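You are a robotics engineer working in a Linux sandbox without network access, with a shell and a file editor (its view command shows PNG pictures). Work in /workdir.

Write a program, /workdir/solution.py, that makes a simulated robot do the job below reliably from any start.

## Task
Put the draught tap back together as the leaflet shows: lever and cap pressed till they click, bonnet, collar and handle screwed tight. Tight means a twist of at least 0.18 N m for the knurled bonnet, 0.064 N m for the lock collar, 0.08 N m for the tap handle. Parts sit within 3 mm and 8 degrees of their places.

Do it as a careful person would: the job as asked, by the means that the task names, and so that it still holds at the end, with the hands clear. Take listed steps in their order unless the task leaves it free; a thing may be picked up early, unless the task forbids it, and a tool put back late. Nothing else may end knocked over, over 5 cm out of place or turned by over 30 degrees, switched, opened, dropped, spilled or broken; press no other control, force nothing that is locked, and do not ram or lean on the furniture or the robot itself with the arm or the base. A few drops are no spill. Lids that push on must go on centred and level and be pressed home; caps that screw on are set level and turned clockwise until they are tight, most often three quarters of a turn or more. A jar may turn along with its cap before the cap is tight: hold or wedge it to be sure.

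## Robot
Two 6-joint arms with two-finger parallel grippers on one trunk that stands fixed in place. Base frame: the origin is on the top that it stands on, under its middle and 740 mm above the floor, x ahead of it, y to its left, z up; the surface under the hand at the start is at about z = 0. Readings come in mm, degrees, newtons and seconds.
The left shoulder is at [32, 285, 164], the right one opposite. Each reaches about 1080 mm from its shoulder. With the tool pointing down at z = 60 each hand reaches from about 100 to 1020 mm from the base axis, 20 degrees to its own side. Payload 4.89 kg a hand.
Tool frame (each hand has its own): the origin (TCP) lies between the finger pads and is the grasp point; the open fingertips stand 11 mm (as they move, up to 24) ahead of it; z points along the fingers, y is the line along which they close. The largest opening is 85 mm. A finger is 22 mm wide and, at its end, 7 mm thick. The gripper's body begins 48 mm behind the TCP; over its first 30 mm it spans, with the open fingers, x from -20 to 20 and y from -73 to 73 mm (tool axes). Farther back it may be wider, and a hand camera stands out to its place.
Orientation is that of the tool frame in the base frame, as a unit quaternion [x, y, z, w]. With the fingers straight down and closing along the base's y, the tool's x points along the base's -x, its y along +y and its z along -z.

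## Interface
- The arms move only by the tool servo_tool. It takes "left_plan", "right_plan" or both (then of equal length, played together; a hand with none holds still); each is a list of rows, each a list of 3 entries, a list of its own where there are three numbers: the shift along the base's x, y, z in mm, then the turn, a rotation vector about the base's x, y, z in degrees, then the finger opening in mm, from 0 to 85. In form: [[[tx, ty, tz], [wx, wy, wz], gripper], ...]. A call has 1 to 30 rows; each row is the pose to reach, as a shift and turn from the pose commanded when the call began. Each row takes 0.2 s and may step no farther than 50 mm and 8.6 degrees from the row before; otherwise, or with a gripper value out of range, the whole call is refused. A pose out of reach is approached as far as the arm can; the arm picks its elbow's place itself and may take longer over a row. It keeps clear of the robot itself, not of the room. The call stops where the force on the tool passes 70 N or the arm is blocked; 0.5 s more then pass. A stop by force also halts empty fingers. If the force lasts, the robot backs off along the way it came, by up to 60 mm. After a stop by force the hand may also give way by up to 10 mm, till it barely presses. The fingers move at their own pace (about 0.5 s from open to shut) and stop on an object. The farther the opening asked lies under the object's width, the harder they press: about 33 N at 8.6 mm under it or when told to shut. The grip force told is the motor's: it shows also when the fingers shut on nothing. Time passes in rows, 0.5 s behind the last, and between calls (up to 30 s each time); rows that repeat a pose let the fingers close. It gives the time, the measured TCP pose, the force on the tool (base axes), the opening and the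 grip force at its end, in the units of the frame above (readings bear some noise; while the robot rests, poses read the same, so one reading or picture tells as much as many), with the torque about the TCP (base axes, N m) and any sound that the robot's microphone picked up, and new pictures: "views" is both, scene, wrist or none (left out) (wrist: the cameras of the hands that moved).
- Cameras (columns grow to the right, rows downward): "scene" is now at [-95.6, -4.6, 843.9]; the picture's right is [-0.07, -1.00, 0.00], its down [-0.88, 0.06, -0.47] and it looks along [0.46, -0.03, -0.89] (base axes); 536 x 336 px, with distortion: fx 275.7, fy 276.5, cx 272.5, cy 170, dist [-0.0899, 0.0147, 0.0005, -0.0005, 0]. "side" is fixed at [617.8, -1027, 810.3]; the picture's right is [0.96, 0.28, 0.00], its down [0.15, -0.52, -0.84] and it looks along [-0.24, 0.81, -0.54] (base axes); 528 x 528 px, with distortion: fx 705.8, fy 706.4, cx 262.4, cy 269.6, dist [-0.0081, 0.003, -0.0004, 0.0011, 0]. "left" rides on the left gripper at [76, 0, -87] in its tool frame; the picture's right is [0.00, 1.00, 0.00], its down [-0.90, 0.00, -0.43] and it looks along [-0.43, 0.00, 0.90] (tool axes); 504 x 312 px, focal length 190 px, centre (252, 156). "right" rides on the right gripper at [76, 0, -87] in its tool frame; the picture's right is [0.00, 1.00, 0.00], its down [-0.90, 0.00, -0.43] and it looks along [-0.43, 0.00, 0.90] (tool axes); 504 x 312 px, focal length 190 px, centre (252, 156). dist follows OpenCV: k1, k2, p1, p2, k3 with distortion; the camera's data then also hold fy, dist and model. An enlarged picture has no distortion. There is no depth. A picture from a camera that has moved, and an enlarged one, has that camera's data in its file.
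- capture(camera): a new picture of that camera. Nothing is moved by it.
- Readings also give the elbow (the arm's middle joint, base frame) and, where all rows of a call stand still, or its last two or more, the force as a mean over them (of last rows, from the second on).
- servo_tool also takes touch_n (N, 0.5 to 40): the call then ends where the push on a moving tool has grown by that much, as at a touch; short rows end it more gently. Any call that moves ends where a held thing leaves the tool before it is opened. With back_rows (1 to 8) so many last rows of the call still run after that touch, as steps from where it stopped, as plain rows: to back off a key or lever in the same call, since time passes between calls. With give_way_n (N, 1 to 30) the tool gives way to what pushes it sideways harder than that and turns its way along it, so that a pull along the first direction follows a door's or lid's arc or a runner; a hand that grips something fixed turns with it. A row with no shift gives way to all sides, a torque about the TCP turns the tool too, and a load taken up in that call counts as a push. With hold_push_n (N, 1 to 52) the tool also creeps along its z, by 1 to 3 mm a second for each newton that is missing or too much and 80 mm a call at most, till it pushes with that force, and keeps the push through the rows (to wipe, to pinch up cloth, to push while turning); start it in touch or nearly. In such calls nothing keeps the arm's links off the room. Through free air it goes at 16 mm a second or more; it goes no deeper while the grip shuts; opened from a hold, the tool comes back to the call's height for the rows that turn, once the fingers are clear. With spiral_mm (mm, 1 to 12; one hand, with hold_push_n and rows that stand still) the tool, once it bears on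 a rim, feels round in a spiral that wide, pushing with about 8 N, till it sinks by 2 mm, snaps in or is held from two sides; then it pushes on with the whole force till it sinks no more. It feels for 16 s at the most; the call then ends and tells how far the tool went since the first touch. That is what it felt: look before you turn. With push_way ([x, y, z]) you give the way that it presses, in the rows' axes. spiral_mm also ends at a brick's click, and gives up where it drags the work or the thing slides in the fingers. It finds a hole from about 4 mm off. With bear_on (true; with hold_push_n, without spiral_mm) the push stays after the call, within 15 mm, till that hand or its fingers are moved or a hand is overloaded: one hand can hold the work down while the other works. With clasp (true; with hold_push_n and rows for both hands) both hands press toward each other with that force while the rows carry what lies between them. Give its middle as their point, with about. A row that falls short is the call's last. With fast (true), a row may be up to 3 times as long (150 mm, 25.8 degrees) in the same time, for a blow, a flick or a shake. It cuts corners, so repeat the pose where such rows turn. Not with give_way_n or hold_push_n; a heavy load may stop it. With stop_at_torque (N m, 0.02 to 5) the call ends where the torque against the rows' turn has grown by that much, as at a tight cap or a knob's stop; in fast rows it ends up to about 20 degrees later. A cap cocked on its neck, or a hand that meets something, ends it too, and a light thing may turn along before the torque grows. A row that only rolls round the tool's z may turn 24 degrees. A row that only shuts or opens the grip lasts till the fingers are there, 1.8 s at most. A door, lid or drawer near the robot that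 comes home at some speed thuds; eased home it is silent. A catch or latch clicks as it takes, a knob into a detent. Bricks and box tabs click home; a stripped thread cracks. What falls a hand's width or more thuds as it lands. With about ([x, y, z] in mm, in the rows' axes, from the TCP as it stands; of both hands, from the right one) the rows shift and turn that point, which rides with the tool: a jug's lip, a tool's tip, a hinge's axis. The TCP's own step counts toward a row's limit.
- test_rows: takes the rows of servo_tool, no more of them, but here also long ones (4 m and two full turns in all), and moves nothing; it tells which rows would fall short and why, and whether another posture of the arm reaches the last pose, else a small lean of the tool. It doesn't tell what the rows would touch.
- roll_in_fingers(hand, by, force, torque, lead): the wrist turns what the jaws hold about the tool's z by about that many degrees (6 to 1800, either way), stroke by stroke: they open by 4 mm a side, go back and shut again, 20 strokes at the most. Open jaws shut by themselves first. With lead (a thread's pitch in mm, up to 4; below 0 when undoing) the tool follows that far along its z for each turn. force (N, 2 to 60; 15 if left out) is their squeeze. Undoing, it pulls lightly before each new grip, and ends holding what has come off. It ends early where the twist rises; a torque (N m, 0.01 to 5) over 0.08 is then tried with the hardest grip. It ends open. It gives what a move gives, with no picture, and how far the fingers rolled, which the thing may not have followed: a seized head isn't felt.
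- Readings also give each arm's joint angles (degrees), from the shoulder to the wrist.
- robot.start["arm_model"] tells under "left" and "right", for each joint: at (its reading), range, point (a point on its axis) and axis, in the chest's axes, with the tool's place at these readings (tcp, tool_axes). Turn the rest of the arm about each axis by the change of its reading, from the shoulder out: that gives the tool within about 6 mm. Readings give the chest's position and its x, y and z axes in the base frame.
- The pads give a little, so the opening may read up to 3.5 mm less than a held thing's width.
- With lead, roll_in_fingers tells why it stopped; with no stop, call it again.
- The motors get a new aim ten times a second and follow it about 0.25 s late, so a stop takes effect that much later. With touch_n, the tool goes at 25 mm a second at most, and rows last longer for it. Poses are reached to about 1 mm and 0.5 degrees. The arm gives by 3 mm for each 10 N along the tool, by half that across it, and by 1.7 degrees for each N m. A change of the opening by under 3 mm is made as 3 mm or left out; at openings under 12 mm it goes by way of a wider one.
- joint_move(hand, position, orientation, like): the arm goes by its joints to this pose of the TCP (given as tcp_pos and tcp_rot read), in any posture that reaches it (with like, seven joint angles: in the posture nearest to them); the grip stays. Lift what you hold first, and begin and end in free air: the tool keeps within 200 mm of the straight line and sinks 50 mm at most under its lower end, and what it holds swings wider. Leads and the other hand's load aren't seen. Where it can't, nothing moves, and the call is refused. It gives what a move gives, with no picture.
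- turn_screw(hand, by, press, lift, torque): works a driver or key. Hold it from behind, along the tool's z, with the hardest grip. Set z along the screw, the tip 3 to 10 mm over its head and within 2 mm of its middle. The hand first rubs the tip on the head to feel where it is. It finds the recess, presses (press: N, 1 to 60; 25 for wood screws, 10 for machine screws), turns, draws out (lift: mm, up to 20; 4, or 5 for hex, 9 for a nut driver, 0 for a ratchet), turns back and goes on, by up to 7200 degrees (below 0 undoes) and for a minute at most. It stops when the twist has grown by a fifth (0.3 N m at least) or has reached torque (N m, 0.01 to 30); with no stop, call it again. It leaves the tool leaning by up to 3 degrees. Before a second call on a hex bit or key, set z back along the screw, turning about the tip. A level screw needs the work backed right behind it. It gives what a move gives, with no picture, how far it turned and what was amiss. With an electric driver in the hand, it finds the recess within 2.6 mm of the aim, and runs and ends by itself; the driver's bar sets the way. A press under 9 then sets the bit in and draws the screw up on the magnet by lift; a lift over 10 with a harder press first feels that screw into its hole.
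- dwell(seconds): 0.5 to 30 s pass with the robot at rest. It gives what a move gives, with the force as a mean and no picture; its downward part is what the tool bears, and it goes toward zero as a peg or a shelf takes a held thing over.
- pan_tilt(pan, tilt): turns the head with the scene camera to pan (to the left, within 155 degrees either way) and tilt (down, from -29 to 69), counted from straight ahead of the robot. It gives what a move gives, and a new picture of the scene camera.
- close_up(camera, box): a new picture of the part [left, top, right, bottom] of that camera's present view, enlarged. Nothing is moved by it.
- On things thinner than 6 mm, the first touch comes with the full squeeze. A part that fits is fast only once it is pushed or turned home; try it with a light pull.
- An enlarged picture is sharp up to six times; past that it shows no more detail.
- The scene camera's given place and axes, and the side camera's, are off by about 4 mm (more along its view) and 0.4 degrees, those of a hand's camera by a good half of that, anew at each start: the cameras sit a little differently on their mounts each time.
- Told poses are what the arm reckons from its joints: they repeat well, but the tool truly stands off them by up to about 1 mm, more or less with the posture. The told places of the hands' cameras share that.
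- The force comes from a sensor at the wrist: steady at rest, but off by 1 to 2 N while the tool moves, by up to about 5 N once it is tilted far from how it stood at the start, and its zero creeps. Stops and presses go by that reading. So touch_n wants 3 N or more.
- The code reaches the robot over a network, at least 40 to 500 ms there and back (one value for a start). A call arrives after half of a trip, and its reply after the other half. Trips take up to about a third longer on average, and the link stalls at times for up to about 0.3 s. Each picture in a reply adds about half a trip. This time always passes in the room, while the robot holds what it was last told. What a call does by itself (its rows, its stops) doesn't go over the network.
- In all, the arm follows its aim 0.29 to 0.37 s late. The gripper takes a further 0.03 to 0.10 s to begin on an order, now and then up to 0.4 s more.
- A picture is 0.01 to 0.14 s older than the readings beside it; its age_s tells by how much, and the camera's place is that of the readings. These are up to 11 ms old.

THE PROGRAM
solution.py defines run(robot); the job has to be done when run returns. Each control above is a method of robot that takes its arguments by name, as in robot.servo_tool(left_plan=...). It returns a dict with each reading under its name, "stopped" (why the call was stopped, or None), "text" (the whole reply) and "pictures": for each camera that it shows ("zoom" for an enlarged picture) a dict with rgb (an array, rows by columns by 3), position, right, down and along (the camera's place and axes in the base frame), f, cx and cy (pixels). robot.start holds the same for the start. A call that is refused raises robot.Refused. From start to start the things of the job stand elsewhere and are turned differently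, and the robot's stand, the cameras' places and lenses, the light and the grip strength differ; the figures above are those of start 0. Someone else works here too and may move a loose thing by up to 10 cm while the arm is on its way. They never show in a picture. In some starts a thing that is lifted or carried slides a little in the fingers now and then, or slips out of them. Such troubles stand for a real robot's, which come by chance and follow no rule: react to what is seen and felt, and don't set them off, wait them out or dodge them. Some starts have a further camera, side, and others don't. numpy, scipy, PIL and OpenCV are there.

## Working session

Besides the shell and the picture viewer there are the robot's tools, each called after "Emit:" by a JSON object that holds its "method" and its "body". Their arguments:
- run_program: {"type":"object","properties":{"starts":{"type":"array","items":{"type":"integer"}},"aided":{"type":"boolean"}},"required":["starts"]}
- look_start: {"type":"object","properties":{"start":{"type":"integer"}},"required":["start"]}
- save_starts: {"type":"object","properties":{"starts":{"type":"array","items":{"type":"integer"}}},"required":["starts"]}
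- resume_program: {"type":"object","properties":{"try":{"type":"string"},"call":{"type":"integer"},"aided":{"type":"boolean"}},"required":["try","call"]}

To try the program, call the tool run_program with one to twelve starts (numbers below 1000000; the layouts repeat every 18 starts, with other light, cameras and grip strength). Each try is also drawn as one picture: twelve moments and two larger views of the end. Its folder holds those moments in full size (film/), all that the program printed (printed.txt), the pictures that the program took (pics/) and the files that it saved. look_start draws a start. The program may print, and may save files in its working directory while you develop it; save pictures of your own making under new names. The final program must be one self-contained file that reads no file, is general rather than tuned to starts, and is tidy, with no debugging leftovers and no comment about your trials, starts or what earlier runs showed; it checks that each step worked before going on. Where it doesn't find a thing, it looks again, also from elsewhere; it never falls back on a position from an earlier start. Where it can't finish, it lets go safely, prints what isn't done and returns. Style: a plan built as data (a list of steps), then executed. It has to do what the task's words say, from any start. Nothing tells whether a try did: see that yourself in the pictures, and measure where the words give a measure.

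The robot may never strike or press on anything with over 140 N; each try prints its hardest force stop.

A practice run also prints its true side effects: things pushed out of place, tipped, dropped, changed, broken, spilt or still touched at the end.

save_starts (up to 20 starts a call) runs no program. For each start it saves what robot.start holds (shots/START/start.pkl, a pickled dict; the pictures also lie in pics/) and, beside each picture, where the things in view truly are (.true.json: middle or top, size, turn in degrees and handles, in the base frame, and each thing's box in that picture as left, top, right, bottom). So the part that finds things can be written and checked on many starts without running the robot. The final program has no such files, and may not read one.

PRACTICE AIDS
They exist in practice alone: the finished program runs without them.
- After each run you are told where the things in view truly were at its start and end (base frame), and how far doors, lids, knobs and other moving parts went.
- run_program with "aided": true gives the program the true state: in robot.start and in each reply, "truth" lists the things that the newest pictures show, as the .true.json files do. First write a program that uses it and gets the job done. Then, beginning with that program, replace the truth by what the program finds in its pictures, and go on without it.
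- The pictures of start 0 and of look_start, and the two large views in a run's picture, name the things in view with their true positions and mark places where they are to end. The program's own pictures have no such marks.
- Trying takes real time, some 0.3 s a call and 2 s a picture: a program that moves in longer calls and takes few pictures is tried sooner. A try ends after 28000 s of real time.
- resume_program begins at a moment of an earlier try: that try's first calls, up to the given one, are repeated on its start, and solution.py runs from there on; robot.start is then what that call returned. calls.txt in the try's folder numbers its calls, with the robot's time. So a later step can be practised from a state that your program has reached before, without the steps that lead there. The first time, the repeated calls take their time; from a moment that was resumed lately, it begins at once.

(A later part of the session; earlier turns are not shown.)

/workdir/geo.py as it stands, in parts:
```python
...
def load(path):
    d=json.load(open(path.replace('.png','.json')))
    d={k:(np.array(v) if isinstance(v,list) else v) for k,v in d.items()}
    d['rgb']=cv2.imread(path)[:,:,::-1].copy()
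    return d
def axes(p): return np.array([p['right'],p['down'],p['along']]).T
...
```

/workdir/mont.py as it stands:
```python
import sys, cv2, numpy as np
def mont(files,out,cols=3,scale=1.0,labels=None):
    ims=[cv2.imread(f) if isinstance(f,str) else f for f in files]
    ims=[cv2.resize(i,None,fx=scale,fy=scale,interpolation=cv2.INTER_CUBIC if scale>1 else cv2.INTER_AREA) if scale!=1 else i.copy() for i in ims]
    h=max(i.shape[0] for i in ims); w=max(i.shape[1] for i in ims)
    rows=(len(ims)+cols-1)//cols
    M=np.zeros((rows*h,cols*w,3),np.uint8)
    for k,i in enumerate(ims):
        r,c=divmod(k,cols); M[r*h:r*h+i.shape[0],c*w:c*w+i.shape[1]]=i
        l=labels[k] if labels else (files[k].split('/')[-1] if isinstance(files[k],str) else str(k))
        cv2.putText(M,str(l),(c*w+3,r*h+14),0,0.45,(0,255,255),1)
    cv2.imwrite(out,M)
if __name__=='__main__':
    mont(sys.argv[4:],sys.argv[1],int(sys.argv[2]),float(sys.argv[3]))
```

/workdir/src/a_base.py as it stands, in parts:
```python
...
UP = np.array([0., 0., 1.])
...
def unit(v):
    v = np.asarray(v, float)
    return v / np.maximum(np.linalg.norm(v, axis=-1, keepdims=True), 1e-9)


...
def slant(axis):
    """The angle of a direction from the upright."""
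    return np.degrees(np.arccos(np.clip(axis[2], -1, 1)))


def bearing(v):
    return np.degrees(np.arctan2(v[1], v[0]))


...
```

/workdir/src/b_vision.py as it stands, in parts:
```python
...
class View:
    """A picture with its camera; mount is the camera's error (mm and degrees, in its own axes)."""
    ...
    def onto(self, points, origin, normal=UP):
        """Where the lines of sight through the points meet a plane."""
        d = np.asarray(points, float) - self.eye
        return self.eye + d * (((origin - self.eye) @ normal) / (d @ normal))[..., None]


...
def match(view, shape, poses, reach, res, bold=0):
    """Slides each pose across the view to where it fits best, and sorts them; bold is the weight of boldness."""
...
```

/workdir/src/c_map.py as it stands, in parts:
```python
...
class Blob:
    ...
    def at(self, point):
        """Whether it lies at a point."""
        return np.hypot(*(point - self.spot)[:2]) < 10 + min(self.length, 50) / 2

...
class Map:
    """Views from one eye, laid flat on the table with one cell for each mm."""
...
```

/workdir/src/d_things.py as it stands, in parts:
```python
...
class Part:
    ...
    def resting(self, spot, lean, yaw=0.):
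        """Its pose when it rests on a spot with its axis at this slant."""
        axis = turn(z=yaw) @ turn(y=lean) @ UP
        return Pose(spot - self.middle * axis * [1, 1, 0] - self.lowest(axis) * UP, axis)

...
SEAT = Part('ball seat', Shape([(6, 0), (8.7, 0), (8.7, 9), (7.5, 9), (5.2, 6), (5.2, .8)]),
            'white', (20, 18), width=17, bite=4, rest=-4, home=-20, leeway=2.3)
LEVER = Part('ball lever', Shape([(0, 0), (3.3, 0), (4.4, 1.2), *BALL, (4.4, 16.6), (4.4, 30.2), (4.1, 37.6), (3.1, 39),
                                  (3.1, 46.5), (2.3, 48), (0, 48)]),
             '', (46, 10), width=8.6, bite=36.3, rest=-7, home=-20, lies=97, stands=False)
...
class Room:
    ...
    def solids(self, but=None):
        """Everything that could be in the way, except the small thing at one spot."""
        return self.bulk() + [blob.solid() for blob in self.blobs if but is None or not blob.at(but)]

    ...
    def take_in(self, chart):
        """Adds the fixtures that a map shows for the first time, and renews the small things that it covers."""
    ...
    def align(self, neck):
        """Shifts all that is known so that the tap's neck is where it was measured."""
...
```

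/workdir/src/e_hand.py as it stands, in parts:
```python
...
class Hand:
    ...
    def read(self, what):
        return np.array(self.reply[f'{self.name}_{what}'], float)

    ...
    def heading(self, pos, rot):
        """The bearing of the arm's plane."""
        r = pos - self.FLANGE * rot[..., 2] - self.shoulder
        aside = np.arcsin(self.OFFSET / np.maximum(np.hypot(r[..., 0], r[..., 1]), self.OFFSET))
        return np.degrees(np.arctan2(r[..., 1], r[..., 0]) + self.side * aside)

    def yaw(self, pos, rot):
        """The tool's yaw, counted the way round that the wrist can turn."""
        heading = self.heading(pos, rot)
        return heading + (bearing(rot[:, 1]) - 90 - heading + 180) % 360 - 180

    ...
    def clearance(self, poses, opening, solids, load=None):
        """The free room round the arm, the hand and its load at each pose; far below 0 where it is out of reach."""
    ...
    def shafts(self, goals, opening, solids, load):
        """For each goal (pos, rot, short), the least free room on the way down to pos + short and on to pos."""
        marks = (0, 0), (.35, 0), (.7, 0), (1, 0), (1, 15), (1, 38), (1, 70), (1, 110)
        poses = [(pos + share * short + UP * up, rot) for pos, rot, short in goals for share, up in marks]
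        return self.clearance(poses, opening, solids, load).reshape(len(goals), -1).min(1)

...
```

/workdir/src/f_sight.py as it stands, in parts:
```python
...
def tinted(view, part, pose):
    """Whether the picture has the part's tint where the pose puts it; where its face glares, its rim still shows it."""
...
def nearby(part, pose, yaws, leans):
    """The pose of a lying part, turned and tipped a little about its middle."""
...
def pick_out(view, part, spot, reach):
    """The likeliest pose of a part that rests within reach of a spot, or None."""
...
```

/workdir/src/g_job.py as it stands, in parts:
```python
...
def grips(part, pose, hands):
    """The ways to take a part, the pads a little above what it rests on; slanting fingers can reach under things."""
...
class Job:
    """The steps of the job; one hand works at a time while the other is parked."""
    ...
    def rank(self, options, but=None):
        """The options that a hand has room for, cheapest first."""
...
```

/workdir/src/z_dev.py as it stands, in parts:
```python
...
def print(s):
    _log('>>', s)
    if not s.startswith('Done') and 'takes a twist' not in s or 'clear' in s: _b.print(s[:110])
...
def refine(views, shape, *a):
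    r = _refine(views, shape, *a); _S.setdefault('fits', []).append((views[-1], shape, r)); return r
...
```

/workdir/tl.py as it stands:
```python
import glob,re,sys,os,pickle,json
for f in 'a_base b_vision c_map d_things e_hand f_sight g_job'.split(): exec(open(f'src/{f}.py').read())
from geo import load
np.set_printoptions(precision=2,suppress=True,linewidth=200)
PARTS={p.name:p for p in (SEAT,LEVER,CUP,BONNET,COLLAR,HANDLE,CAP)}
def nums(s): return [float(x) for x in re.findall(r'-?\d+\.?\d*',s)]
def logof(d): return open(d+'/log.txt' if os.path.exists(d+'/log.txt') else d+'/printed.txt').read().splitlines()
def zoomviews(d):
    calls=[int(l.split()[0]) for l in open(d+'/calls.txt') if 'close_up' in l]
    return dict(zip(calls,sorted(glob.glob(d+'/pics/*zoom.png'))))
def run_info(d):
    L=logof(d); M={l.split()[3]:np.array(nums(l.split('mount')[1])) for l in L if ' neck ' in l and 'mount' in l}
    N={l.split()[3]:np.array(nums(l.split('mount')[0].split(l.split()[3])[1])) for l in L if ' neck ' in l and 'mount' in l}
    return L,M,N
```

View /workdir/v/a.png

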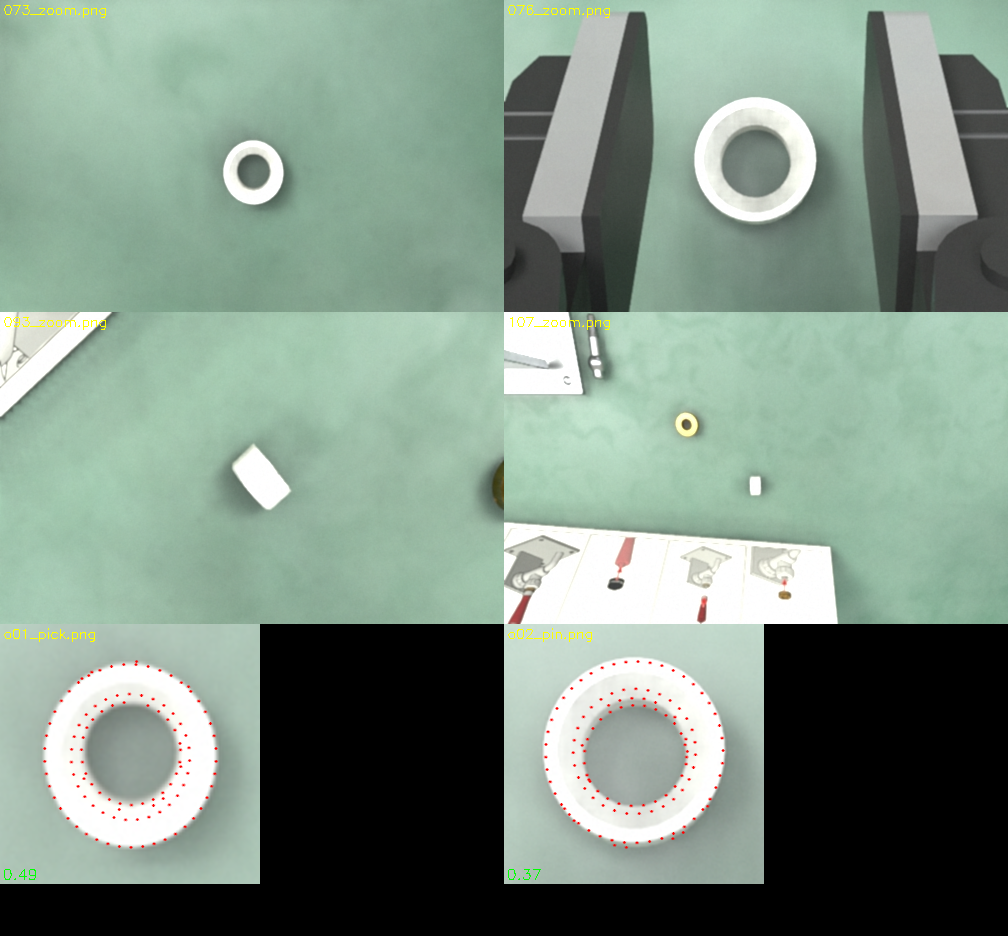

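```bash
cd /workdir && cat > t70.py <<'E'
exec(open('tl.py').read())
d='runs/069_start273'
L,M,N=run_info(d); z=zoomviews(d)
v=View(load(z[76]),M['left']); part=SEAT; spot=np.array([379.95,280.4,-.3])
lying=[part.resting(spot,90,yaw) for yaw in range(0,360,6)]
for rough in match(v,part.shape,lying,28,.7,bold=1)[:3]:
    close=match(v,part.shape,nearby(part,rough,(-4,-2,0,2,4),(0,16,-16)),3,.25)[0]
    fit=refine([v],part.shape,close,(2,2,4,1,1,3))
    print(rough.score,close.score,fit.score,fit.at(4.5),slant(fit.axis),match(v,part.shape,[close],0,.25,bold=2)[0].score,tinted(v,part,fit))
v2=View(load(z[63]),M['left'])
for lean in (0,180):
    p=part.resting(np.array([178.83,209.95,-.3]),lean)
    m=match(v2,part.shape,[p],9,.25)[0]; print(lean,m.score,refine([v2],part.shape,m,(1,1,1,.02,.02,2)).score, slant(unit(v2.eye-p.base)))
v1=View(load(z[60]),M['left'])
for lean in (0,180):
    p=part.resting(np.array([178.83,209.95,-.3]),lean)
    m=match(v1,part.shape,[p],9,.25)[0]; print(lean,m.score,refine([v1],part.shape,m,(2,2,4,1,1,3)).score, slant(unit(v1.eye-p.base)))
E
python t70.py; sed -n 1,40p geo.py | head -40; grep -h "pick_out ball seat" runs/*/log.txt | grep -v None | awk '{print}' | grep -E "slant (1[0-9][0-9]|[6-9][0-9])\." | wc -l;  grep "pick_out ball seat" runs/*/log.txt | grep -v None | grep -E "slant (1[0-9][0-9]|[6-9][0-9])\." | cut -c1-170
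```

```text
0.8570247292518616 0.6759811043739319 0.6526765752529086 [378.51 279.04  10.63] 91.29831700411275 0.743273913860321 True
0.8524243235588074 0.6909647583961487 0.4971466283013342 [378.59 278.97  12.13] 89.84355080487771 0.7404918074607849 True
0.8445832133293152 0.6713868975639343 0.5855735478484211 [378.51 279.05  10.71] 91.11136342279774 0.7258406281471252 True
0 0.638813853263855 0.4836067643569802 5.809208381004062
180 0.6470426321029663 0.42622728875128507 6.129647206476446
0 0.5718163251876831 0.3351821653064566 5.34517048422132
180 0.6120885610580444 0.3542560270372266 5.6258972073223585
import numpy as np, json, cv2
def load(path):
    d=json.load(open(path.replace('.png','.json')))
    d={k:(np.array(v) if isinstance(v,list) else v) for k,v in d.items()}
    d['rgb']=cv2.imread(path)[:,:,::-1].copy()
    return d
def axes(p): return np.array([p['right'],p['down'],p['along']]).T
def ray(p,u,v):
    if p.get('dist') is not None:
        K=np.array([[p['f'],0,p['cx']],[0,p.get('fy',p['f']),p['cy']],[0,0,1]])
        x,y=cv2.undistortPoints(np.array([[[u,v]]],float),K,np.array(p['dist'],float))[0,0]
    else: x,y=(u-p['cx'])/p['f'],(v-p['cy'])/p['f']
    d=axes(p)@np.array([x,y,1.]); return d/np.linalg.norm(d)
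def onz(p,u,v,z):
    d=ray(p,u,v); return p['position']+d*(z-p['position'][2])/d[2]
def tri(obs):
    A=np.zeros((3,3));b=np.zeros(3)
    for p,u,v in obs:
        d=ray(p,u,v);M=np.eye(3)-np.outer(d,d);A+=M;b+=M@p['position']
    X=np.linalg.solve(A,b)
    return X,[np.linalg.norm(np.cross(X-p['position'],ray(p,u,v))) for p,u,v in obs]
def proj(p,X):
    X=np.atleast_2d(X); c=(X-p['position'])@axes(p); x=c[:,0]/c[:,2]; y=c[:,1]/c[:,2]
    if p.get('dist') is not None:
        k1,k2,p1,p2,k3=p['dist']; r2=x*x+y*y; s=1+k1*r2+k2*r2*r2+k3*r2**3
        x,y=x*s+2*p1*x*y+p2*(r2+2*x*x),y*s+p1*(r2+2*y*y)+2*p2*x*y
    return np.stack([p['cx']+p['f']*x,p['cy']+p.get('fy',p['f'])*y],1)
def ortho(p,c,half,res=0.1,ex=(1,0,0),ey=(0,1,0),half2=None):
    h2=half2 or half
    a=np.arange(-half,half+1e-6,res); b=np.arange(-h2,h2+1e-6,res); U,V=np.meshgrid(a,b)
    X=np.array(c,float)+U.reshape(-1,1)*np.array(ex,float)-V.reshape(-1,1)*np.array(ey,float)
    q=proj(p,X).astype(np.float32).reshape(len(b),len(a),2)
    return cv2.remap(p['rgb'],q[...,0]-.5,q[...,1]-.5,cv2.INTER_CUBIC)
def grid(im,res,step=1.0,gain=1.0):
    im=np.clip(255*(im/255.)**(1/gain),0,255).astype(np.uint8)[:,:,::-1].copy(); h,w=im.shape[:2]
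    for k in range(-100,101):
        x=int(round((w-1)/2+k*step/res)); y=int(round((h-1)/2+k*step/res)); L=10 if k%5==0 else 4
        cv2.line(im,(x,h//2-L),(x,h//2+L),(0,255,255),1); cv2.line(im,(w//2-L,y),(w//2+L,y),(0,255,255),1)
    return im
57
runs/033_start47/log.txt:[58 t80] pick_out ball seat [ 313.35 -131.54    8.9 ] 62 mid [ 334.65 -193.56   18.36] slant 89.6 yaw -7 score 0.26
runs/033_start47/log.txt:[71 t103] pick_out ball seat [ 334.65 -193.56    8.9 ] 28 mid [ 335.09 -194.91   18.54] slant 90.2 yaw -6 score 0.61
runs/033_start47/log.txt:[86 t128] pick_out ball seat [ 335.09 -194.91    8.9 ] 28 mid [ 334.83 -194.88   18.6 ] slant 90.4 yaw -6 score 0.59
runs/033_start47/log.txt:[101 t153] pick_out ball seat [ 334.83 -194.88    8.9 ] 28 mid [ 335.05 -195.02   18.33] slant 90.2 yaw -6 score 0.60
runs/033_start47/log.txt:[116 t178] pick_out ball seat [ 335.05 -195.02    8.9 ] 28 mid [ 335.03 -195.13   18.38] slant 90.4 yaw -6 score 0.60
runs/033_start47/log.txt:[129 t198] pick_out ball seat [ 335.03 -195.13    8.9 ] 28 mid [ 334.75 -194.88   19.01] slant 90.5 yaw -6 score 0.59
runs/033_start47/log.txt:[144 t223] pick_out ball seat [ 334.75 -194.88    8.9 ] 28 mid [ 334.83 -194.8    18.72] slant 90.3 yaw -6 score 0.60
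runs/033_start47/log.txt:[159 t249] pick_out ball seat [ 334.83 -194.8     8.9 ] 28 mid [ 334.92 -195.     18.19] slant 90.4 yaw -6 score 0.59
runs/040_start74/log.txt:[78 t130] pick_out ball seat [108.   73.   -1.1] 28 mid [107.43  72.91   7.88] slant 89.7 yaw 140 score 0.62
runs/040_start74/log.txt:[102 t176] pick_out ball seat [368.  295.   -1.1] 28 mid [367.35 295.11   4.5 ] slant 178.3 yaw 154 score 0.82
runs/041_start59/log.txt:[82 t121] pick_out ball seat [ 261.4  -398.55    0.4 ] 28 mid [ 260.72 -398.07    5.08] slant 179.7 yaw 105 score 0.74
runs/041_start59/log.txt:[97 t147] pick_out ball seat [ 420.11 -319.6     0.4 ] 28 mid [ 425.02 -317.44   11.24] slant 89.8 yaw 120 score 0.67
runs/041_start61/log.txt:[103 t154] pick_out ball seat [340.25 200.02  -1.3 ] 28 mid [338.85 200.95  10.93] slant 88.3 yaw 59 score 0.62
runs/041_start61/log.txt:[136 t210] pick_out ball seat [379.49 279.86  -1.3 ] 28 mid [386.22 278.16  18.34] slant 88.6 yaw 90 score 0.59
runs/041_start74/log.txt:[84 t138] pick_out ball seat [130.46  45.62  -1.1 ] 28 mid [129.8   47.35   4.65] slant 178.6 yaw -3 score 0.79
runs/041_start87/log.txt:[78 t117] pick_out ball seat [248.67 -29.84   8.2 ] 62 mid [294.99 -71.82  17.76] slant 90.1 yaw -2 score 0.35
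runs/044_start61/log.txt:[115 t168] pick_out ball seat [339.57 200.31  -1.4 ] 28 mid [340.39 199.41  11.07] slant 88.5 yaw 60 score 0.62
runs/044_start87/log.txt:[116 t185] pick_out ball seat [ 460.29 -279.79    0.3 ] 28 mid [ 460.67 -279.03   10.86] slant 90.0 yaw -60 score 0.59
runs/045_start60/log.txt:[84 t129] pick_out ball seat [339.21 381.8   -0.4 ] 28 mid [338.5  382.95   5.25] slant 179.3 yaw 154 score 0.76
runs/045_start60/log.txt:[99 t155] pick_out ball seat [420.38 320.38  -0.4 ] 28 mid [424.74 320.28   9.64] slant 91.1 yaw -90 score 0.67
runs/045_start61/log.txt:[103 t156] pick_out ball seat [340.47 200.55  -1.3 ] 28 mid [344.72 196.98  10.37] slant 88.2 yaw 61 score 0.64
runs/045_start61/log.txt:[136 t212] pick_out ball seat [380.11 239.91  -1.3 ] 28 mid [379.87 239.55   9.22] slant 87.3 yaw 90 score 0.55
runs/045_start61/log.txt:[169 t266] pick_out ball seat [380.61 240.33  -1.3 ] 28 mid [378.51 240.6    9.78] slant 89.8 yaw -90 score 0.57
runs/045_start62/log.txt:[101 t181] pick_out ball seat [300.1  159.82  -0.4 ] 28 mid [298.92 159.03  11.58] slant 90.7 yaw 30 score 0.67
runs/045_start64/log.txt:[89 t128] pick_out ball seat [248.61 223.88  -0.6 ] 28 mid [249.42 224.8   11.04] slant 88.9 yaw 46 score 0.64
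runs/047_start101/log.txt:[74 t117] pick_out ball seat [298.14  69.99   7.5 ] 62 mid [345.74 112.17  16.59] slant 89.4 yaw 2 score 0.44
runs/047_start65/log.txt:[64 t91] pick_out ball seat [298.3   70.03   7.3 ] 62 mid [339.55  26.65  15.62] slant 86.8 yaw 0 score 0.44
runs/048_start109/log.txt:[83 t134] pick_out ball seat [341.6  222.01  -0.3 ] 28 mid [341.44 221.94   5.62] slant 174.9 yaw 136 score 0.67
runs/048_start109/log.txt:[102 t166] pick_out ball seat [380.92 298.2   -0.3 ] 28 mid [380.97 299.28   5.66] slant 176.5 yaw 136 score 0.65
runs/048_start109/log.txt:[117 t193] pick_out ball seat [380.48 279.85  -0.3 ] 28 mid [375.11 278.53  10.09] slant 90.7 yaw 90 score 0.67
runs/048_start112/log.txt:[95 t163] pick_out ball seat [ 500.48 -319.82   -0.3 ] 28 mid [ 504.58 -319.2     8.41] slant 91.3 yaw -90 score 0.62
runs/048_start115/log.txt:[94 t147] pick_out ball seat [348.65  19.97   7.5 ] 62 mid [393.45 -22.66  16.55] slant 103.5 yaw -179 score 0.37
runs/048_start115/log.txt:[111 t172] pick_out ball seat [348.65  19.97   7.5 ] 62 mid [396.58 -22.71  16.72] slant 89.3 yaw -2 score 0.44
runs/048_start117/log.txt:[87 t124] pick_out ball seat [ 272.76 -383.24   -0.4 ] 28 mid [ 272.8  -382.72    4.45] slant 175.4 yaw 93 score 0.75
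runs/048_start121/log.txt:[91 t131] pick_out ball seat [340.45 186.69  -0.3 ] 28 mid [340.38 186.95   9.9 ] slant 89.8 yaw -90 score 0.64
runs/048_start121/log.txt:[108 t164] pick_out ball seat [140.06  80.07  -0.3 ] 28 mid [140.64  80.47   4.94] slant 175.2 yaw 147 score 0.73
runs/048_start57/log.txt:[77 t125] pick_out ball seat [339.97 320.33  -0.3 ] 28 mid [328.16 309.3    9.42] slant 90.1 yaw 44 score 0.69
runs/060_start227/log.txt:[74 t118] pick_out ball seat [298.04  70.61   7.6 ] 62 mid [253.48  47.14  20.26] slant 104.6 yaw -1 score 0.44
runs/064_start241/log.txt:[86 t139] pick_out ball seat [348.53  20.22   7.9 ] 62 mid [302.83 -22.38  17.27] slant 75.9 yaw -180 score 0.49
runs/064_start244/log.txt:[110 t185] pick_out ball seat [299.3 120.1   7.8] 62 mid [253.09 163.78  17.02] slant 76.8 yaw -179 score 0.50
runs/064_start248/log.txt:[85 t146] pick_out ball seat [348.32 -30.26   7.3 ] 62 mid [395.94 -72.84  16.03] slant 91.1 yaw 179 score 0.46
runs/065_start241/log.txt:[83 t137] pick_out ball seat [ 418.91 -175.87    9.6 ] 62 mid [ 389.01 -232.8    18.45] slant 78.0 yaw -177 score 0.48
runs/065_start241/log.txt:[86 t141] pick_out ball seat [348.41  20.13   7.6 ] 62 mid [395.89 -22.16  16.48] slant 89.1 yaw -1 score 0.43
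runs/065_start244/log.txt:[81 t129] pick_out ball seat [299.42 120.     7.8 ] 62 mid [253.9  162.76  19.38] slant 76.9 yaw -180 score 0.53
runs/065_start248/log.txt:[82 t142] pick_out ball seat [ 322.66 -248.31    9.3 ] 62 mid [ 326.07 -253.5    17.6 ] slant 88.7 yaw -60 score 0.24
runs/065_start248/log.txt:[85 t147] pick_out ball seat [348.16 -30.31   7.3 ] 62 mid [395.87 -72.92  15.46] slant 91.3 yaw 179 score 0.40
runs/065_start251/log.txt:[82 t143] pick_out ball seat [348.68 -79.74   7.5 ] 62 mid [ 391.82 -122.44   17.24] slant 89.0 yaw 180 score 0.47
runs/066_start241/log.txt:[86 t142] pick_out ball seat [348.58  20.25   7.6 ] 62 mid [395.94 -22.34  17.27] slant 89.1 yaw -1 score 0.44
runs/066_start244/log.txt:[81 t128] pick_out ball seat [299.44 119.93   7.8 ] 62 mid [252.89 164.12  15.88] slant 77.0 yaw -179 score 0.54
runs/066_start248/log.txt:[82 t143] pick_out ball seat [ 322.73 -248.33    9.5 ] 62 mid [ 327.29 -252.99   17.44] slant 89.1 yaw -64 score 0.24
runs/066_start248/log.txt:[85 t147] pick_out ball seat [348.23 -30.33   7.5 ] 62 mid [395.4  -72.81  16.34] slant 91.2 yaw 179 score 0.45
runs/066_start248/log.txt:[153 t275] pick_out ball seat [348.23 -30.33   7.5 ] 62 mid [304.14 -53.63  24.57] slant 104.3 yaw -0 score 0.44
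runs/066_start256/log.txt:[81 t152] pick_out ball seat [348.06  20.59   7.5 ] 62 mid [390.77 -20.42  29.17] slant 89.1 yaw 178 score 0.49
runs/067_start244/log.txt:[92 t154] pick_out ball seat [299.47 119.98   8.  ] 62 mid [255.36 161.55  24.34] slant 76.8 yaw -180 score 0.54
runs/069_start273/log.txt:[60 t92] pick_out ball seat [177.63 208.44  -0.3 ] 28 mid [177.63 209.19  10.52] slant 179.6 yaw 12 score 0.49
runs/069_start273/log.txt:[97 t152] pick_out ball seat [248.47  70.06   7.7 ] 62 mid [297.15 112.99  16.59] slant 92.6 yaw -179 score 0.37
runs/069_start273/log.txt:[204 t310] pick_out ball seat [ 228.39 -178.73    9.7 ] 28 mid [ 219.21 -172.98   17.27] slant 103.5 yaw -10 score 0.31
```

```bash
cd /workdir && cat runs/068_start274/printed.txt; wc -l runs/068_start274/calls.txt; sed -n 95,200p runs/068_start274/calls.txt | cut -c1-110 | head -30; ls runs/068_start274/pics | grep -c zoom.png; python - <<'E'
exec(open('tl.py').read())
d='runs/068_start274'
z=zoomviews(d)
from mont import mont
ks=[k for k in z if k>90][:30]
for k in ks:
    p=load(z[k]); v=View(p); c=v.onto(v.eye+v.axes@np.r_[(np.array([252,156])-v.c)/v.f,1],np.array([0,0,5.]))
    print(k,v.eye.round(0),c.round(0))
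mont([z[k] for k in ks],'v/a.png',5,.55,labels=ks)
E
```

```text
Done: find the tap.
Done: measure the neck with the left hand.
Done: measure the neck with the right hand.
Done: drop in the ball seat.
ball lever: it slipped out of the fingers; looking for it
Stopped: the ball lever is not in its place. Not done: press in the ball lever; put on the bearing cup; screw on the bonnet; screw on the lock collar; screw on the handle; press on the cap; move the hands clear.
355 runs/068_start274/calls.txt
95 146.7 s servo_tool
96 146.7 s test_rows
97 150.2 s servo_tool
98 153.3 s servo_tool
99 153.4 s close_up
100 156.3 s test_rows
101 160.2 s servo_tool
102 164.1 s servo_tool
103 167.8 s servo_tool
104 167.9 s close_up
105 169.4 s servo_tool
106 171.9 s servo_tool
107 173.0 s servo_tool
108 174.7 s servo_tool
109 174.8 s test_rows
110 176.2 s servo_tool
111 176.4 s test_rows
112 179.9 s servo_tool
113 180.0 s close_up
114 181.5 s test_rows
115 185.4 s servo_tool
116 189.3 s servo_tool
117 189.3 s test_rows
118 192.5 s servo_tool
119 195.4 s servo_tool
120 195.4 s close_up
121 196.8 s test_rows
122 200.0 s servo_tool
123 202.9 s servo_tool
124 203.0 s test_rows
57
92 [332.  32. 289.] [321.  12.   5.]
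99 [429. 144. 179.] [426. 149.   5.]
104 [372. 147. 164.] [415. 154.   5.]
113 [407. 152. 178.] [401. 151.   5.]
120 [ 430. -141.  294.] [ 422. -157.    5.]
126 [327. 151. 380.] [371. 151.   5.]
130 [383. 156. 179.] [380. 160.   5.]
134 [295. 194. 138.] [374. 169.   5.]
146 [390. 270. 179.] [386. 274.   5.]
149 [340. 207. 138.] [376. 282.   5.]
161 [390. 271. 179.] [386. 272.   5.]
164 [339. 208. 138.] [380. 280.   5.]
176 [390. 271. 178.] [386. 274.   5.]
179 [339. 209. 138.] [379. 281.   5.]
191 [390. 270. 178.] [386. 273.   5.]
194 [338. 210. 139.] [379. 281.   5.]
206 [390. 270. 178.] [387. 273.   5.]
209 [338. 208. 138.] [379. 280.   5.]
221 [390. 270. 178.] [387. 273.   5.]
224 [338. 209. 138.] [379. 280.   5.]
236 [389. 270. 179.] [386. 273.   5.]
239 [338. 209. 138.] [379. 280.   5.]
251 [390. 270. 179.] [387. 273.   5.]
254 [338. 208. 138.] [379. 280.   5.]
266 [390. 270. 179.] [386. 273.   5.]
269 [338. 209. 138.] [379. 280.   5.]
281 [390. 270. 179.] [386. 273.   5.]
284 [338. 209. 139.] [380. 280.   5.]
296 [390. 271. 179.] [386. 273.   5.]
299 [338. 209. 138.] [379. 280.   5.]
```

View /workdir/v/a.png

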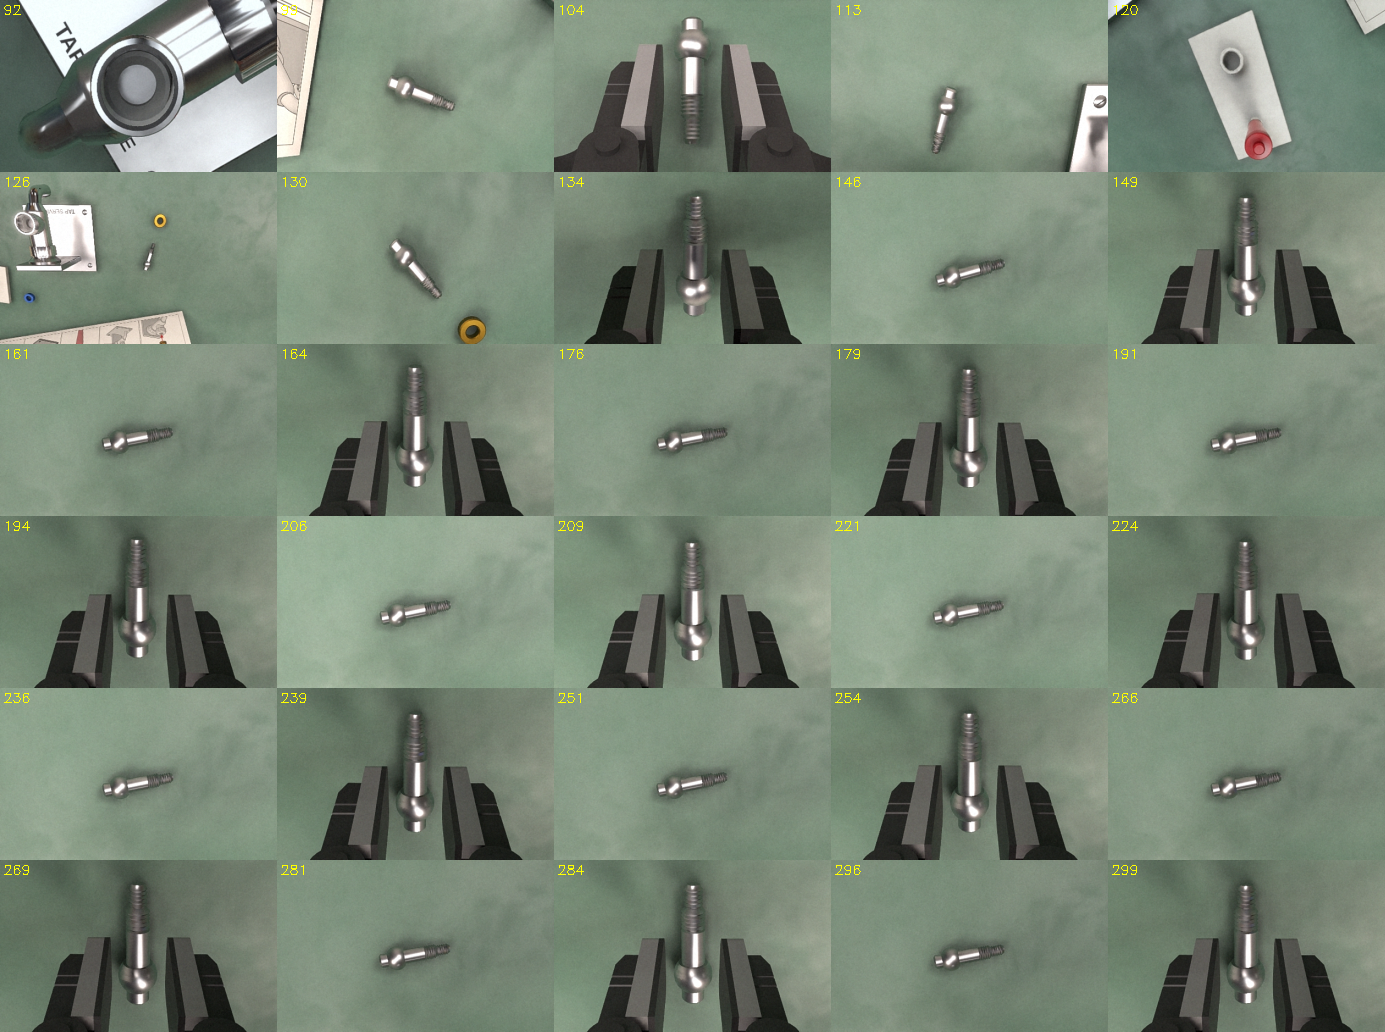

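```bash
cd /workdir && cat t67.py | head -60; sed -n 146,162p runs/068_start274/calls.txt; cat src/a_base.py
```

```text
exec(open("tl.py").read())
import time
st=pickle.load(open('shots/201/start.pkl','rb'))
class R:
    start=st
    class Refused(Exception): pass
    def test_rows(s,**k): return {'text':''}
job=Job(R()); z=zoomviews('runs/063_start256'); c=sorted(z)
job.room.take_in(Map([View(load(z[k])) for k in c[:4]])); job.room.align(np.array([325,20,118.8]))
Hand.follow=lambda s,r: None; Hand.look=lambda s,p,h: 'view'
for part in PARTS.values():
    for lean in (0,part.lies,180)[not part.stands:]:
        t=time.time(); mid=np.array([408.7,-15.3,4.5]) if part is SEAT else np.array([250,-100,5.])
        ops=grips(part,part.resting(mid*[1,1,0],lean,0),job.hands.values()); o=job.go_to(ops,mid)
        print(part.name,lean,len(ops),o and (round(o.cost),o.short.round(),round(o.hand.shafts([(o.pos,o.rot,o.short)],o.gap,job.room.solids(mid),None)[0],1)),job.look_down(mid,28+max(part.middle,15)),'%.1fs'%(time.time()-t))
146 242.1 s close_up
147 243.9 s test_rows
148 247.4 s servo_tool
149 247.4 s close_up
150 248.8 s servo_tool
151 251.3 s servo_tool
152 252.4 s servo_tool
153 254.2 s servo_tool
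154 254.8 s test_rows
155 256.3 s servo_tool
156 259.6 s servo_tool
157 260.6 s servo_tool
158 262.2 s servo_tool
159 262.4 s test_rows
160 265.9 s servo_tool
161 265.9 s close_up
162 267.8 s test_rows
"""Puts a draught tap back together: seat, lever, cup, bonnet, collar, handle and cap, in the leaflet's order.

The head's camera maps the table, and each hand measures the tap's neck. Each part is then found by its edges in a
hand's camera, taken, set on the neck by touch, pressed or screwed home and looked at there. PLAN lists the steps.

Lengths are in mm, angles in degrees, forces in N and torques in N m, all in the robot's base frame.
"""
from contextlib import suppress
from dataclasses import dataclass
from itertools import product

import cv2
import numpy as np
from scipy.ndimage import gaussian_filter1d
from scipy.optimize import least_squares
from scipy.spatial.transform import Rotation as Rot


# ---------------------------------------------------------------- geometry

UP = np.array([0., 0., 1.])
CIRCLE = np.array([(np.cos(a), np.sin(a)) for a in np.radians(range(0, 360, 10))])


def unit(v):
    v = np.asarray(v, float)
    return v / np.maximum(np.linalg.norm(v, axis=-1, keepdims=True), 1e-9)


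def across(axis):
    """Two unit vectors square to an axis and to each other."""
    a = unit(np.cross(axis, np.eye(3)[np.argmin(np.abs(axis))]))
    return a, np.cross(axis, a)


def turn(x=0., y=0., z=0.):
    """The matrix of a rotation vector."""
    return Rot.from_rotvec([x, y, z], degrees=True).as_matrix()


def slant(axis):
    """The angle of a direction from the upright."""
    return np.degrees(np.arccos(np.clip(axis[2], -1, 1)))


def bearing(v):
    return np.degrees(np.arctan2(v[1], v[0]))


class Solid:
    """A block, swollen sideways by a radius; with no width and no depth it is a cylinder."""

    def __init__(self, middle, half, radius=0., axes=np.eye(3)):
        self.middle, self.half, self.radius, self.axes = np.array(middle, float), np.array(half, float), radius, axes

    def placed(self, origin, yaw):
        return Solid(origin + turn(z=yaw) @ self.middle, self.half, self.radius, turn(z=yaw) @ self.axes)

    def distance(self, points):
        q = np.abs((points - self.middle) @ self.axes) - self.half
        side = np.hypot(np.maximum(q[..., 0], 0), np.maximum(q[..., 1], 0)) - self.radius
        side += np.minimum(np.maximum(q[..., 0], q[..., 1]), 0)
        return np.hypot(np.maximum(side, 0), np.maximum(q[..., 2], 0)) + np.minimum(np.maximum(side, q[..., 2]), 0)

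    def corners(self):
        ring = [turn(z=a)[0] * self.radius for a in range(0, 360, 30)]
        local = [np.multiply(signs, self.half) + r for signs in product((-1, 1), repeat=3) for r in ring]
        return self.middle + np.array(local) @ self.axes.T
```

```bash
cd /workdir && cat > t71.py <<'E'
exec(open("tl.py").read())
st=pickle.load(open('shots/201/start.pkl','rb'))
class R:
    start=st
    class Refused(Exception): pass
    def test_rows(s,**k): return {'text':''}
job=Job(R()); z=zoomviews('runs/068_start274'); c=sorted(z)
job.room.take_in(Map([View(load(z[k])) for k in c[:4]])); job.room.align(np.array([324.5,20,118.8]))
job.hand=hand=job.hands['left']
job.room.blobs=[b for b in job.room.blobs if not b.at(np.array([419,155,5])) and not b.at(np.array([409,-15,5]))]
print([b.spot for b in job.room.blobs])
v=View(load(z[146])); pose=pick_out(v,LEVER,np.array([380,280,0.]),28); print(pose.at(24),bearing(pose.axis))
mid=pose.at(24)
rough=LEVER.resting(mid*[1,1,0],97,bearing(pose.axis))
ops=grips(LEVER,rough,job.hands.values()); S=job.room.solids(mid)
for o in sorted(ops,key=lambda o:o.cost)[:24]:
    h=o.hand
    print(h.name,round(o.cost),o.gap,o.short.round(),'yaw',round(h.yaw(o.pos,o.rot)-h.heading(o.pos,o.rot)),'clear',h.clearance([(o.pos,o.rot)],o.gap,S).round(1),'shaft',h.shafts([(o.pos,o.rot,o.short)],o.gap,S,None).round(1), [round(h.clearance([(o.pos+UP*u,o.rot)],o.gap,[])[0]) for u in (0,30,65,100,140)])
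E
python t71.py
```

```text
[array([128.95, 137.73,   9.  ]), array([221.05,  62.67,   9.  ]), array([314.67, 186.97,   9.  ]), array([ 417.31, -202.88,   64.  ]), array([449.08, -61.15,   9.  ])]
[379.06 279.88   5.5 ] -116.42678910252783
left 61 17.6 [ 0.  0. 27.] yaw -80 clear [10.6] shaft [10.6] [15, 15, 15, 15, 15]
right 61 17.6 [ 0.  0. 27.] yaw -169 clear [-99.] shaft [-99.] [-99, -99, -99, -99, -99]
left 81 17.6 [ 0.  0. 27.] yaw -79 clear [11.8] shaft [11.8] [14, 14, 14, 14, 14]
right 81 17.6 [ 0.  0. 27.] yaw -169 clear [-99.] shaft [-99.] [-99, -99, -99, -99, -99]
left 101 17.6 [ 0.  0. 27.] yaw -79 clear [11.2] shaft [11.2] [13, 13, 13, 13, 13]
right 101 17.6 [ 0.  0. 27.] yaw -169 clear [-99.] shaft [-99.] [-99, -99, -99, -99, -99]
left 116 17.6 [ 0.  0. 27.] yaw -78 clear [10.2] shaft [10.2] [12, 12, 12, 12, 12]
right 116 17.6 [ 0.  0. 27.] yaw -168 clear [-99.] shaft [-99.] [-99, -99, -99, -99, -99]
left 161 12.6 [ 0.  0. 27.] yaw -80 clear [10.6] shaft [10.6] [15, 15, 15, 15, 15]
right 161 12.6 [ 0.  0. 27.] yaw -169 clear [-99.] shaft [-99.] [-99, -99, -99, -99, -99]
left 181 12.6 [ 0.  0. 27.] yaw -79 clear [11.8] shaft [11.8] [14, 14, 14, 14, 14]
right 181 12.6 [ 0.  0. 27.] yaw -169 clear [-99.] shaft [-99.] [-99, -99, -99, -99, -99]
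left 201 12.6 [ 0.  0. 27.] yaw -79 clear [11.2] shaft [11.2] [13, 13, 13, 13, 13]
right 201 12.6 [ 0.  0. 27.] yaw -169 clear [-99.] shaft [-99.] [-99, -99, -99, -99, -99]
left 216 12.6 [ 0.  0. 27.] yaw -78 clear [10.2] shaft [10.2] [12, 12, 12, 12, 12]
right 216 12.6 [ 0.  0. 27.] yaw -168 clear [-99.] shaft [-99.] [-99, -99, -99, -99, -99]
left 1009 17.6 [ 0.  0. 27.] yaw -114 clear [41.2] shaft [41.2] [41, 71, 72, 72, 72]
right 1009 17.6 [ 0.  0. 27.] yaw -172 clear [-99.] shaft [-99.] [-99, -99, -99, -99, -99]
left 1009 17.6 [ 0.  0. 27.] yaw 66 clear [41.2] shaft [41.2] [41, 71, 72, 72, 72]
right 1009 17.6 [ 0.  0. 27.] yaw 8 clear [41.2] shaft [41.2] [41, 71, 72, 72, 72]
left 1024 17.6 [ 0.  0. 27.] yaw -123 clear [40.9] shaft [40.9] [41, 71, 79, 79, 79]
right 1024 17.6 [ 0.  0. 27.] yaw -172 clear [-99.] shaft [-99.] [-99, -99, -99, -99, -99]
left 1024 17.6 [ 0.  0. 27.] yaw 57 clear [40.9] shaft [40.9] [41, 71, 79, 79, 79]
right 1024 17.6 [ 0.  0. 27.] yaw 8 clear [40.9] shaft [40.9] [41, 71, 71, 71, 71]
```

```bash
cd /workdir && cat >> t71.py <<'E'
p=load(z[146]); rot=np.array([-(.9*p['down']+.43*p['along']),p['right'],.9*p['along']-.43*p['down']]).T
u,_,vt=np.linalg.svd(rot); rot=u@vt
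hand.rot=rot; hand.pos=p['position']-rot@hand.camera; print(hand.pos,hand.yaw(hand.pos,hand.rot),hand.heading(hand.pos,hand.rot))
o=job.rank(ops,mid)[0]; print(o.cost,o.hand.name); hand.opening=o.gap
for height in np.arange(max(hand.pos[2], o.pos[2]+27), 460, 50):
    arc=hand.arc(o.pos+o.short,o.rot,height)
    print(round(height),hand.clearance(arc,hand.gap,job.room.solids()).round(0))
E
python t71.py | tail -12
```

```text
left 1024 17.6 [ 0.  0. 27.] yaw 57 clear [40.9] shaft [40.9] [41, 71, 79, 79, 79]
right 1024 17.6 [ 0.  0. 27.] yaw 8 clear [40.9] shaft [40.9] [41, 71, 71, 71, 71]
[331.36 318.59  92.36] 139.9696769019228 7.030141901623402
60.6 left
92 [69. 65. 62. 60. 60. 60. 62. 65. 70. 76. 79. 79. 79. 79. 78. 78. 77. 77. 76. 75. 74. 73. 71. 70. 69. 67. 66. 64. 62. 61. 54. 45. 37. 29. 21. 15. 10.  8. 10. 15.]
142 [72. 73. 74. 75. 75. 76. 77. 78. 78. 79. 79. 79. 79. 79. 78. 78. 77. 77. 76. 75. 74. 73. 71. 70. 69. 67. 66. 64. 62. 61. 54. 45. 37. 29. 21. 15. 10.  8. 10. 15.]
192 [72. 73. 74. 75. 75. 76. 77. 78. 78. 79. 79. 79. 79. 79. 78. 78. 77. 77. 76. 75. 74. 73. 71. 70. 69. 67. 66. 64. 62. 61. 54. 45. 37. 29. 21. 15. 10.  8. 10. 15.]
242 [72. 73. 74. 75. 75. 76. 77. 78. 78. 79. 79. 79. 79. 79. 78. 78. 77. 77. 76. 75. 74. 73. 71. 70. 69. 67. 66. 64. 62. 61. 54. 45. 37. 29. 21. 15. 10.  8. 10. 15.]
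292 [72. 73. 74. 75. 75. 76. 77. 78. 78. 79. 79. 79. 79. 79. 78. 78. 77. 77. 76. 75. 74. 73. 71. 70. 69. 67. 66. 64. 62. 59. 52. 44. 37. 29. 21. 15. 10.  8. 10. 15.]
342 [72. 73. 74. 75. 75. 76. 77. 78. 78. 79. 79. 79. 79. 79. 78. 78. 77. 77. 76. 75. 74. 73. 71. 70. 69. 67. 66. 64. 62. 55. 48. 42. 35. 28. 21. 15. 10.  8. 10. 15.]
392 [72. 73. 74. 75. 75. 76. 77. 78. 78. 79. 79. 79. 79. 79. 78. 78. 77. 77. 76. 75. 74. 73. 71. 70. 69. 67. 66. 63. 56. 49. 43. 37. 32. 26. 21. 15. 10.  8. 10. 15.]
442 [72. 73. 74. 75. 75. 76. 77. 78. 78. 79. 79. 79. 79. 79. 78. 78. 77. 77. 76. 75. 74. 73. 71. 70. 69. 67. 62. 55. 48. 42. 36. 31. 27. 23. 19. 15. 10.  8. 10. 15.]
```

```bash
cd /workdir && cat > t72.py <<'E'
import glob,re,collections,numpy as np
ok=collections.defaultdict(list); bad=collections.defaultdict(list)
for f in sorted(glob.glob('runs/0[4-6][0-9]_*/log.txt')):
    if int(f[5:8])<47: continue
    L=open(f).read().splitlines()
    for i,l in enumerate(L):
        m=re.search(r'pick_out ([a-z ]+) \[.*\] (\d+) mid (\[.*\]) slant ([\d.]+).*score ([\d.]+)',l)
        if not m or m.group(2)=='8': continue
        res=None; pin=None
        for k in L[i+1:]:
            if 'pin_down' in k: pin=k.split()[-1]
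            if 'took' in k: res=True; break
            if 'pick_out' in k and '] 8 ' not in k or '>>' in k: res=False; break
        (ok if res else bad)[m.group(1)].append((float(m.group(5)),pin,f[5:-8],m.group(4)))
for p in ok:
    print(p,'OK',len(ok[p]),[(s,q,sl) for s,q,_,sl in sorted(ok[p])[:8]], 'lowest pins',sorted(float(q) for _,q,_,_ in ok[p])[:6])
    print('    bad',[(s,q,r[4:]) for s,q,r,_ in sorted(bad[p],key=lambda t:t[0]) if q])
E
python t72.py | cut -c1-1200
```

```text
ball seat OK 180 [(0.22, '0.65', '0.1'), (0.49, '0.37', '179.6'), (0.52, '0.54', '0.6'), (0.54, '0.54', '1.2'), (0.54, '0.58', '1.2'), (0.54, '0.66', '1.3'), (0.54, '0.68', '2.4'), (0.57, '0.58', '1.3')] lowest pins [0.37, 0.44, 0.44, 0.48, 0.49, 0.5]
    bad [(0.44, '0.33', 'start101'), (0.44, 'None', 'start65'), (0.44, '0.31', 'start115'), (0.5, '0.47', 'start244'), (0.53, '0.39', 'start244'), (0.54, '0.49', 'start244'), (0.54, '0.38', 'start244'), (0.61, 'None', 'start105'), (0.61, 'None', 'start65'), (0.63, 'None', 'start216'), (0.66, 'None', 'start54'), (0.68, 'None', 'start219'), (0.73, 'None', 'start101'), (0.73, 'None', 'start242'), (0.74, 'None', 'start57'), (0.74, 'None', 'start226'), (0.75, 'None', 'start221'), (0.76, 'None', 'start244'), (0.77, 'None', 'start100')]
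ball lever OK 183 [(0.26, '0.36', '96.8'), (0.27, '0.35', '97.0'), (0.27, '0.40', '96.4'), (0.28, '0.36', '96.9'), (0.28, '0.36', '97.1'), (0.29, '0.38', '96.7'), (0.3, '0.34', '96.9'), (0.3, '0.45', '97.2')] lowest pins [0.27, 0.27, 0.27, 0.28, 0.29, 0.3]
    bad [(0.29, '0.30', 'start248'), (0.3, '0.24', 'start68'), (0.31, '0.34', 'start104'), (0.32, '0.35', 'start241'), (0.45, '0.54', 'start201'), (0.46, '0.49', 'start104')]
bearing cup OK 95 [(0.36, '0.68', '3.4'), (0.43, '0.54', '89.8'), (0.47, '0.40', '90.0'), (0.53, '0.50', '90.1'), (0.53, '0.52', '90.1'), (0.53, '0.53', '0.2'), (0.53, '0.56', '0.3'), (0.54, '0.71', '0.4')] lowest pins [0.4, 0.49, 0.5, 0.51, 0.51, 0.52]
    bad [(0.57, 'None', 'start238'), (0.64, '0.23', 'start106'), (0.65, 'None', 'start247'), (0.7, 'None', 'start213'), (0.71, 'None', 'start225'), (0.72, 'None', 'start103')]
bonnet OK 117 [(0.28, '0.37', '89.0'), (0.31, '0.40', '89.7'), (0.31, '0.55', '90.2'), (0.34, '0.41', '90.0'), (0.34, '0.42', '90.2'), (0.35, '0.28', '90.3'), (0.37, '0.47', '89.8'), (0.38, '0.47', '2.6')] lowest pins [0.28, 0.37, 0.37, 0.4, 0.41, 0.41]
    bad [(0.19, 'None', 'start256'), (0.19, 'None', 'start279'), (0.2, 'None', 'start112'), (0.21, 'None', 'start109'), (0.21, 'None', 'start241'), (0.21, 'None', 'start279'), (0.21, 'None', 'start279'), (0.22, 'None', 'start117'), (0.22, 'None', 'start279'), (0.27, '0.31', 'start65'), (0.28, '0.24', 'start111'), (0.28, 'None', 'start111'), (0.28, 'None', 'start93'), (0.28, 'None', 'start93'), (0.29, 'None', 'start111'), (0.29, 'None', 'start93'), (0.29, '0.23', 'start93'), (0.3, '0.22', 'start111'), (0.38, 'None', 'start65'), (0.41, '0.30', 'start65'), (0.41, '0.31', 'start65'), (0.46, '0.58', 'start109'), (0.53, 'None', 'start121'), (0.53, '0.58', 'start213')]
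lock collar OK 100 [(0.25, '0.76', '1.6'), (0.54, '0.57', '2.8'), (0.55, '0.57', '1.6'), (0.55, '0.58', '3.0'), (0.56, '0.68', '90.0'), (0.59, '0.57', '1.3'), (0.59, '0.65', '90.4'), (0.61, '0.60', '0.9')] lowest pins [0.47, 0.56, 0.57, 0.57, 0.57, 0.57]
    bad [(0.56, '0.70', 'start251'), (0.73, 'None', 'start245'), (0.75, 'None', 'start57')]
handle OK 78 [(0.36, '0.33', '71.5'), (0.39, '0.40', '0.2'), (0.42, '0.34', '4.3'), (0.42, '0.44', '0.3'), (0.51, '0.40', '0.1'), (0.52, '0.30', '0.2'), (0.54, '0.31', '89.4'), (0.54, '0.35', '91.2')] lowest pins [0.3, 0.31, 0.31, 0.33, 0.33, 0.33]
    bad [(0.36, 'None', 'start115'), (0.48, 'None', 'start112'), (0.56, '0.42', 'start57')]
cap OK 83 [(0.25, '0.49', '1.5'), (0.53, '0.55', '89.6'), (0.56, '0.61', '90.1'), (0.57, '0.49', '0.8'), (0.57, '0.57', '90.2'), (0.6, '0.59', '90.0'), (0.6, '0.61', '90.0'), (0.64, '0.55', '1.0')] lowest pins [0.43, 0.44, 0.44, 0.45, 0.45, 0.45]
    bad []
```

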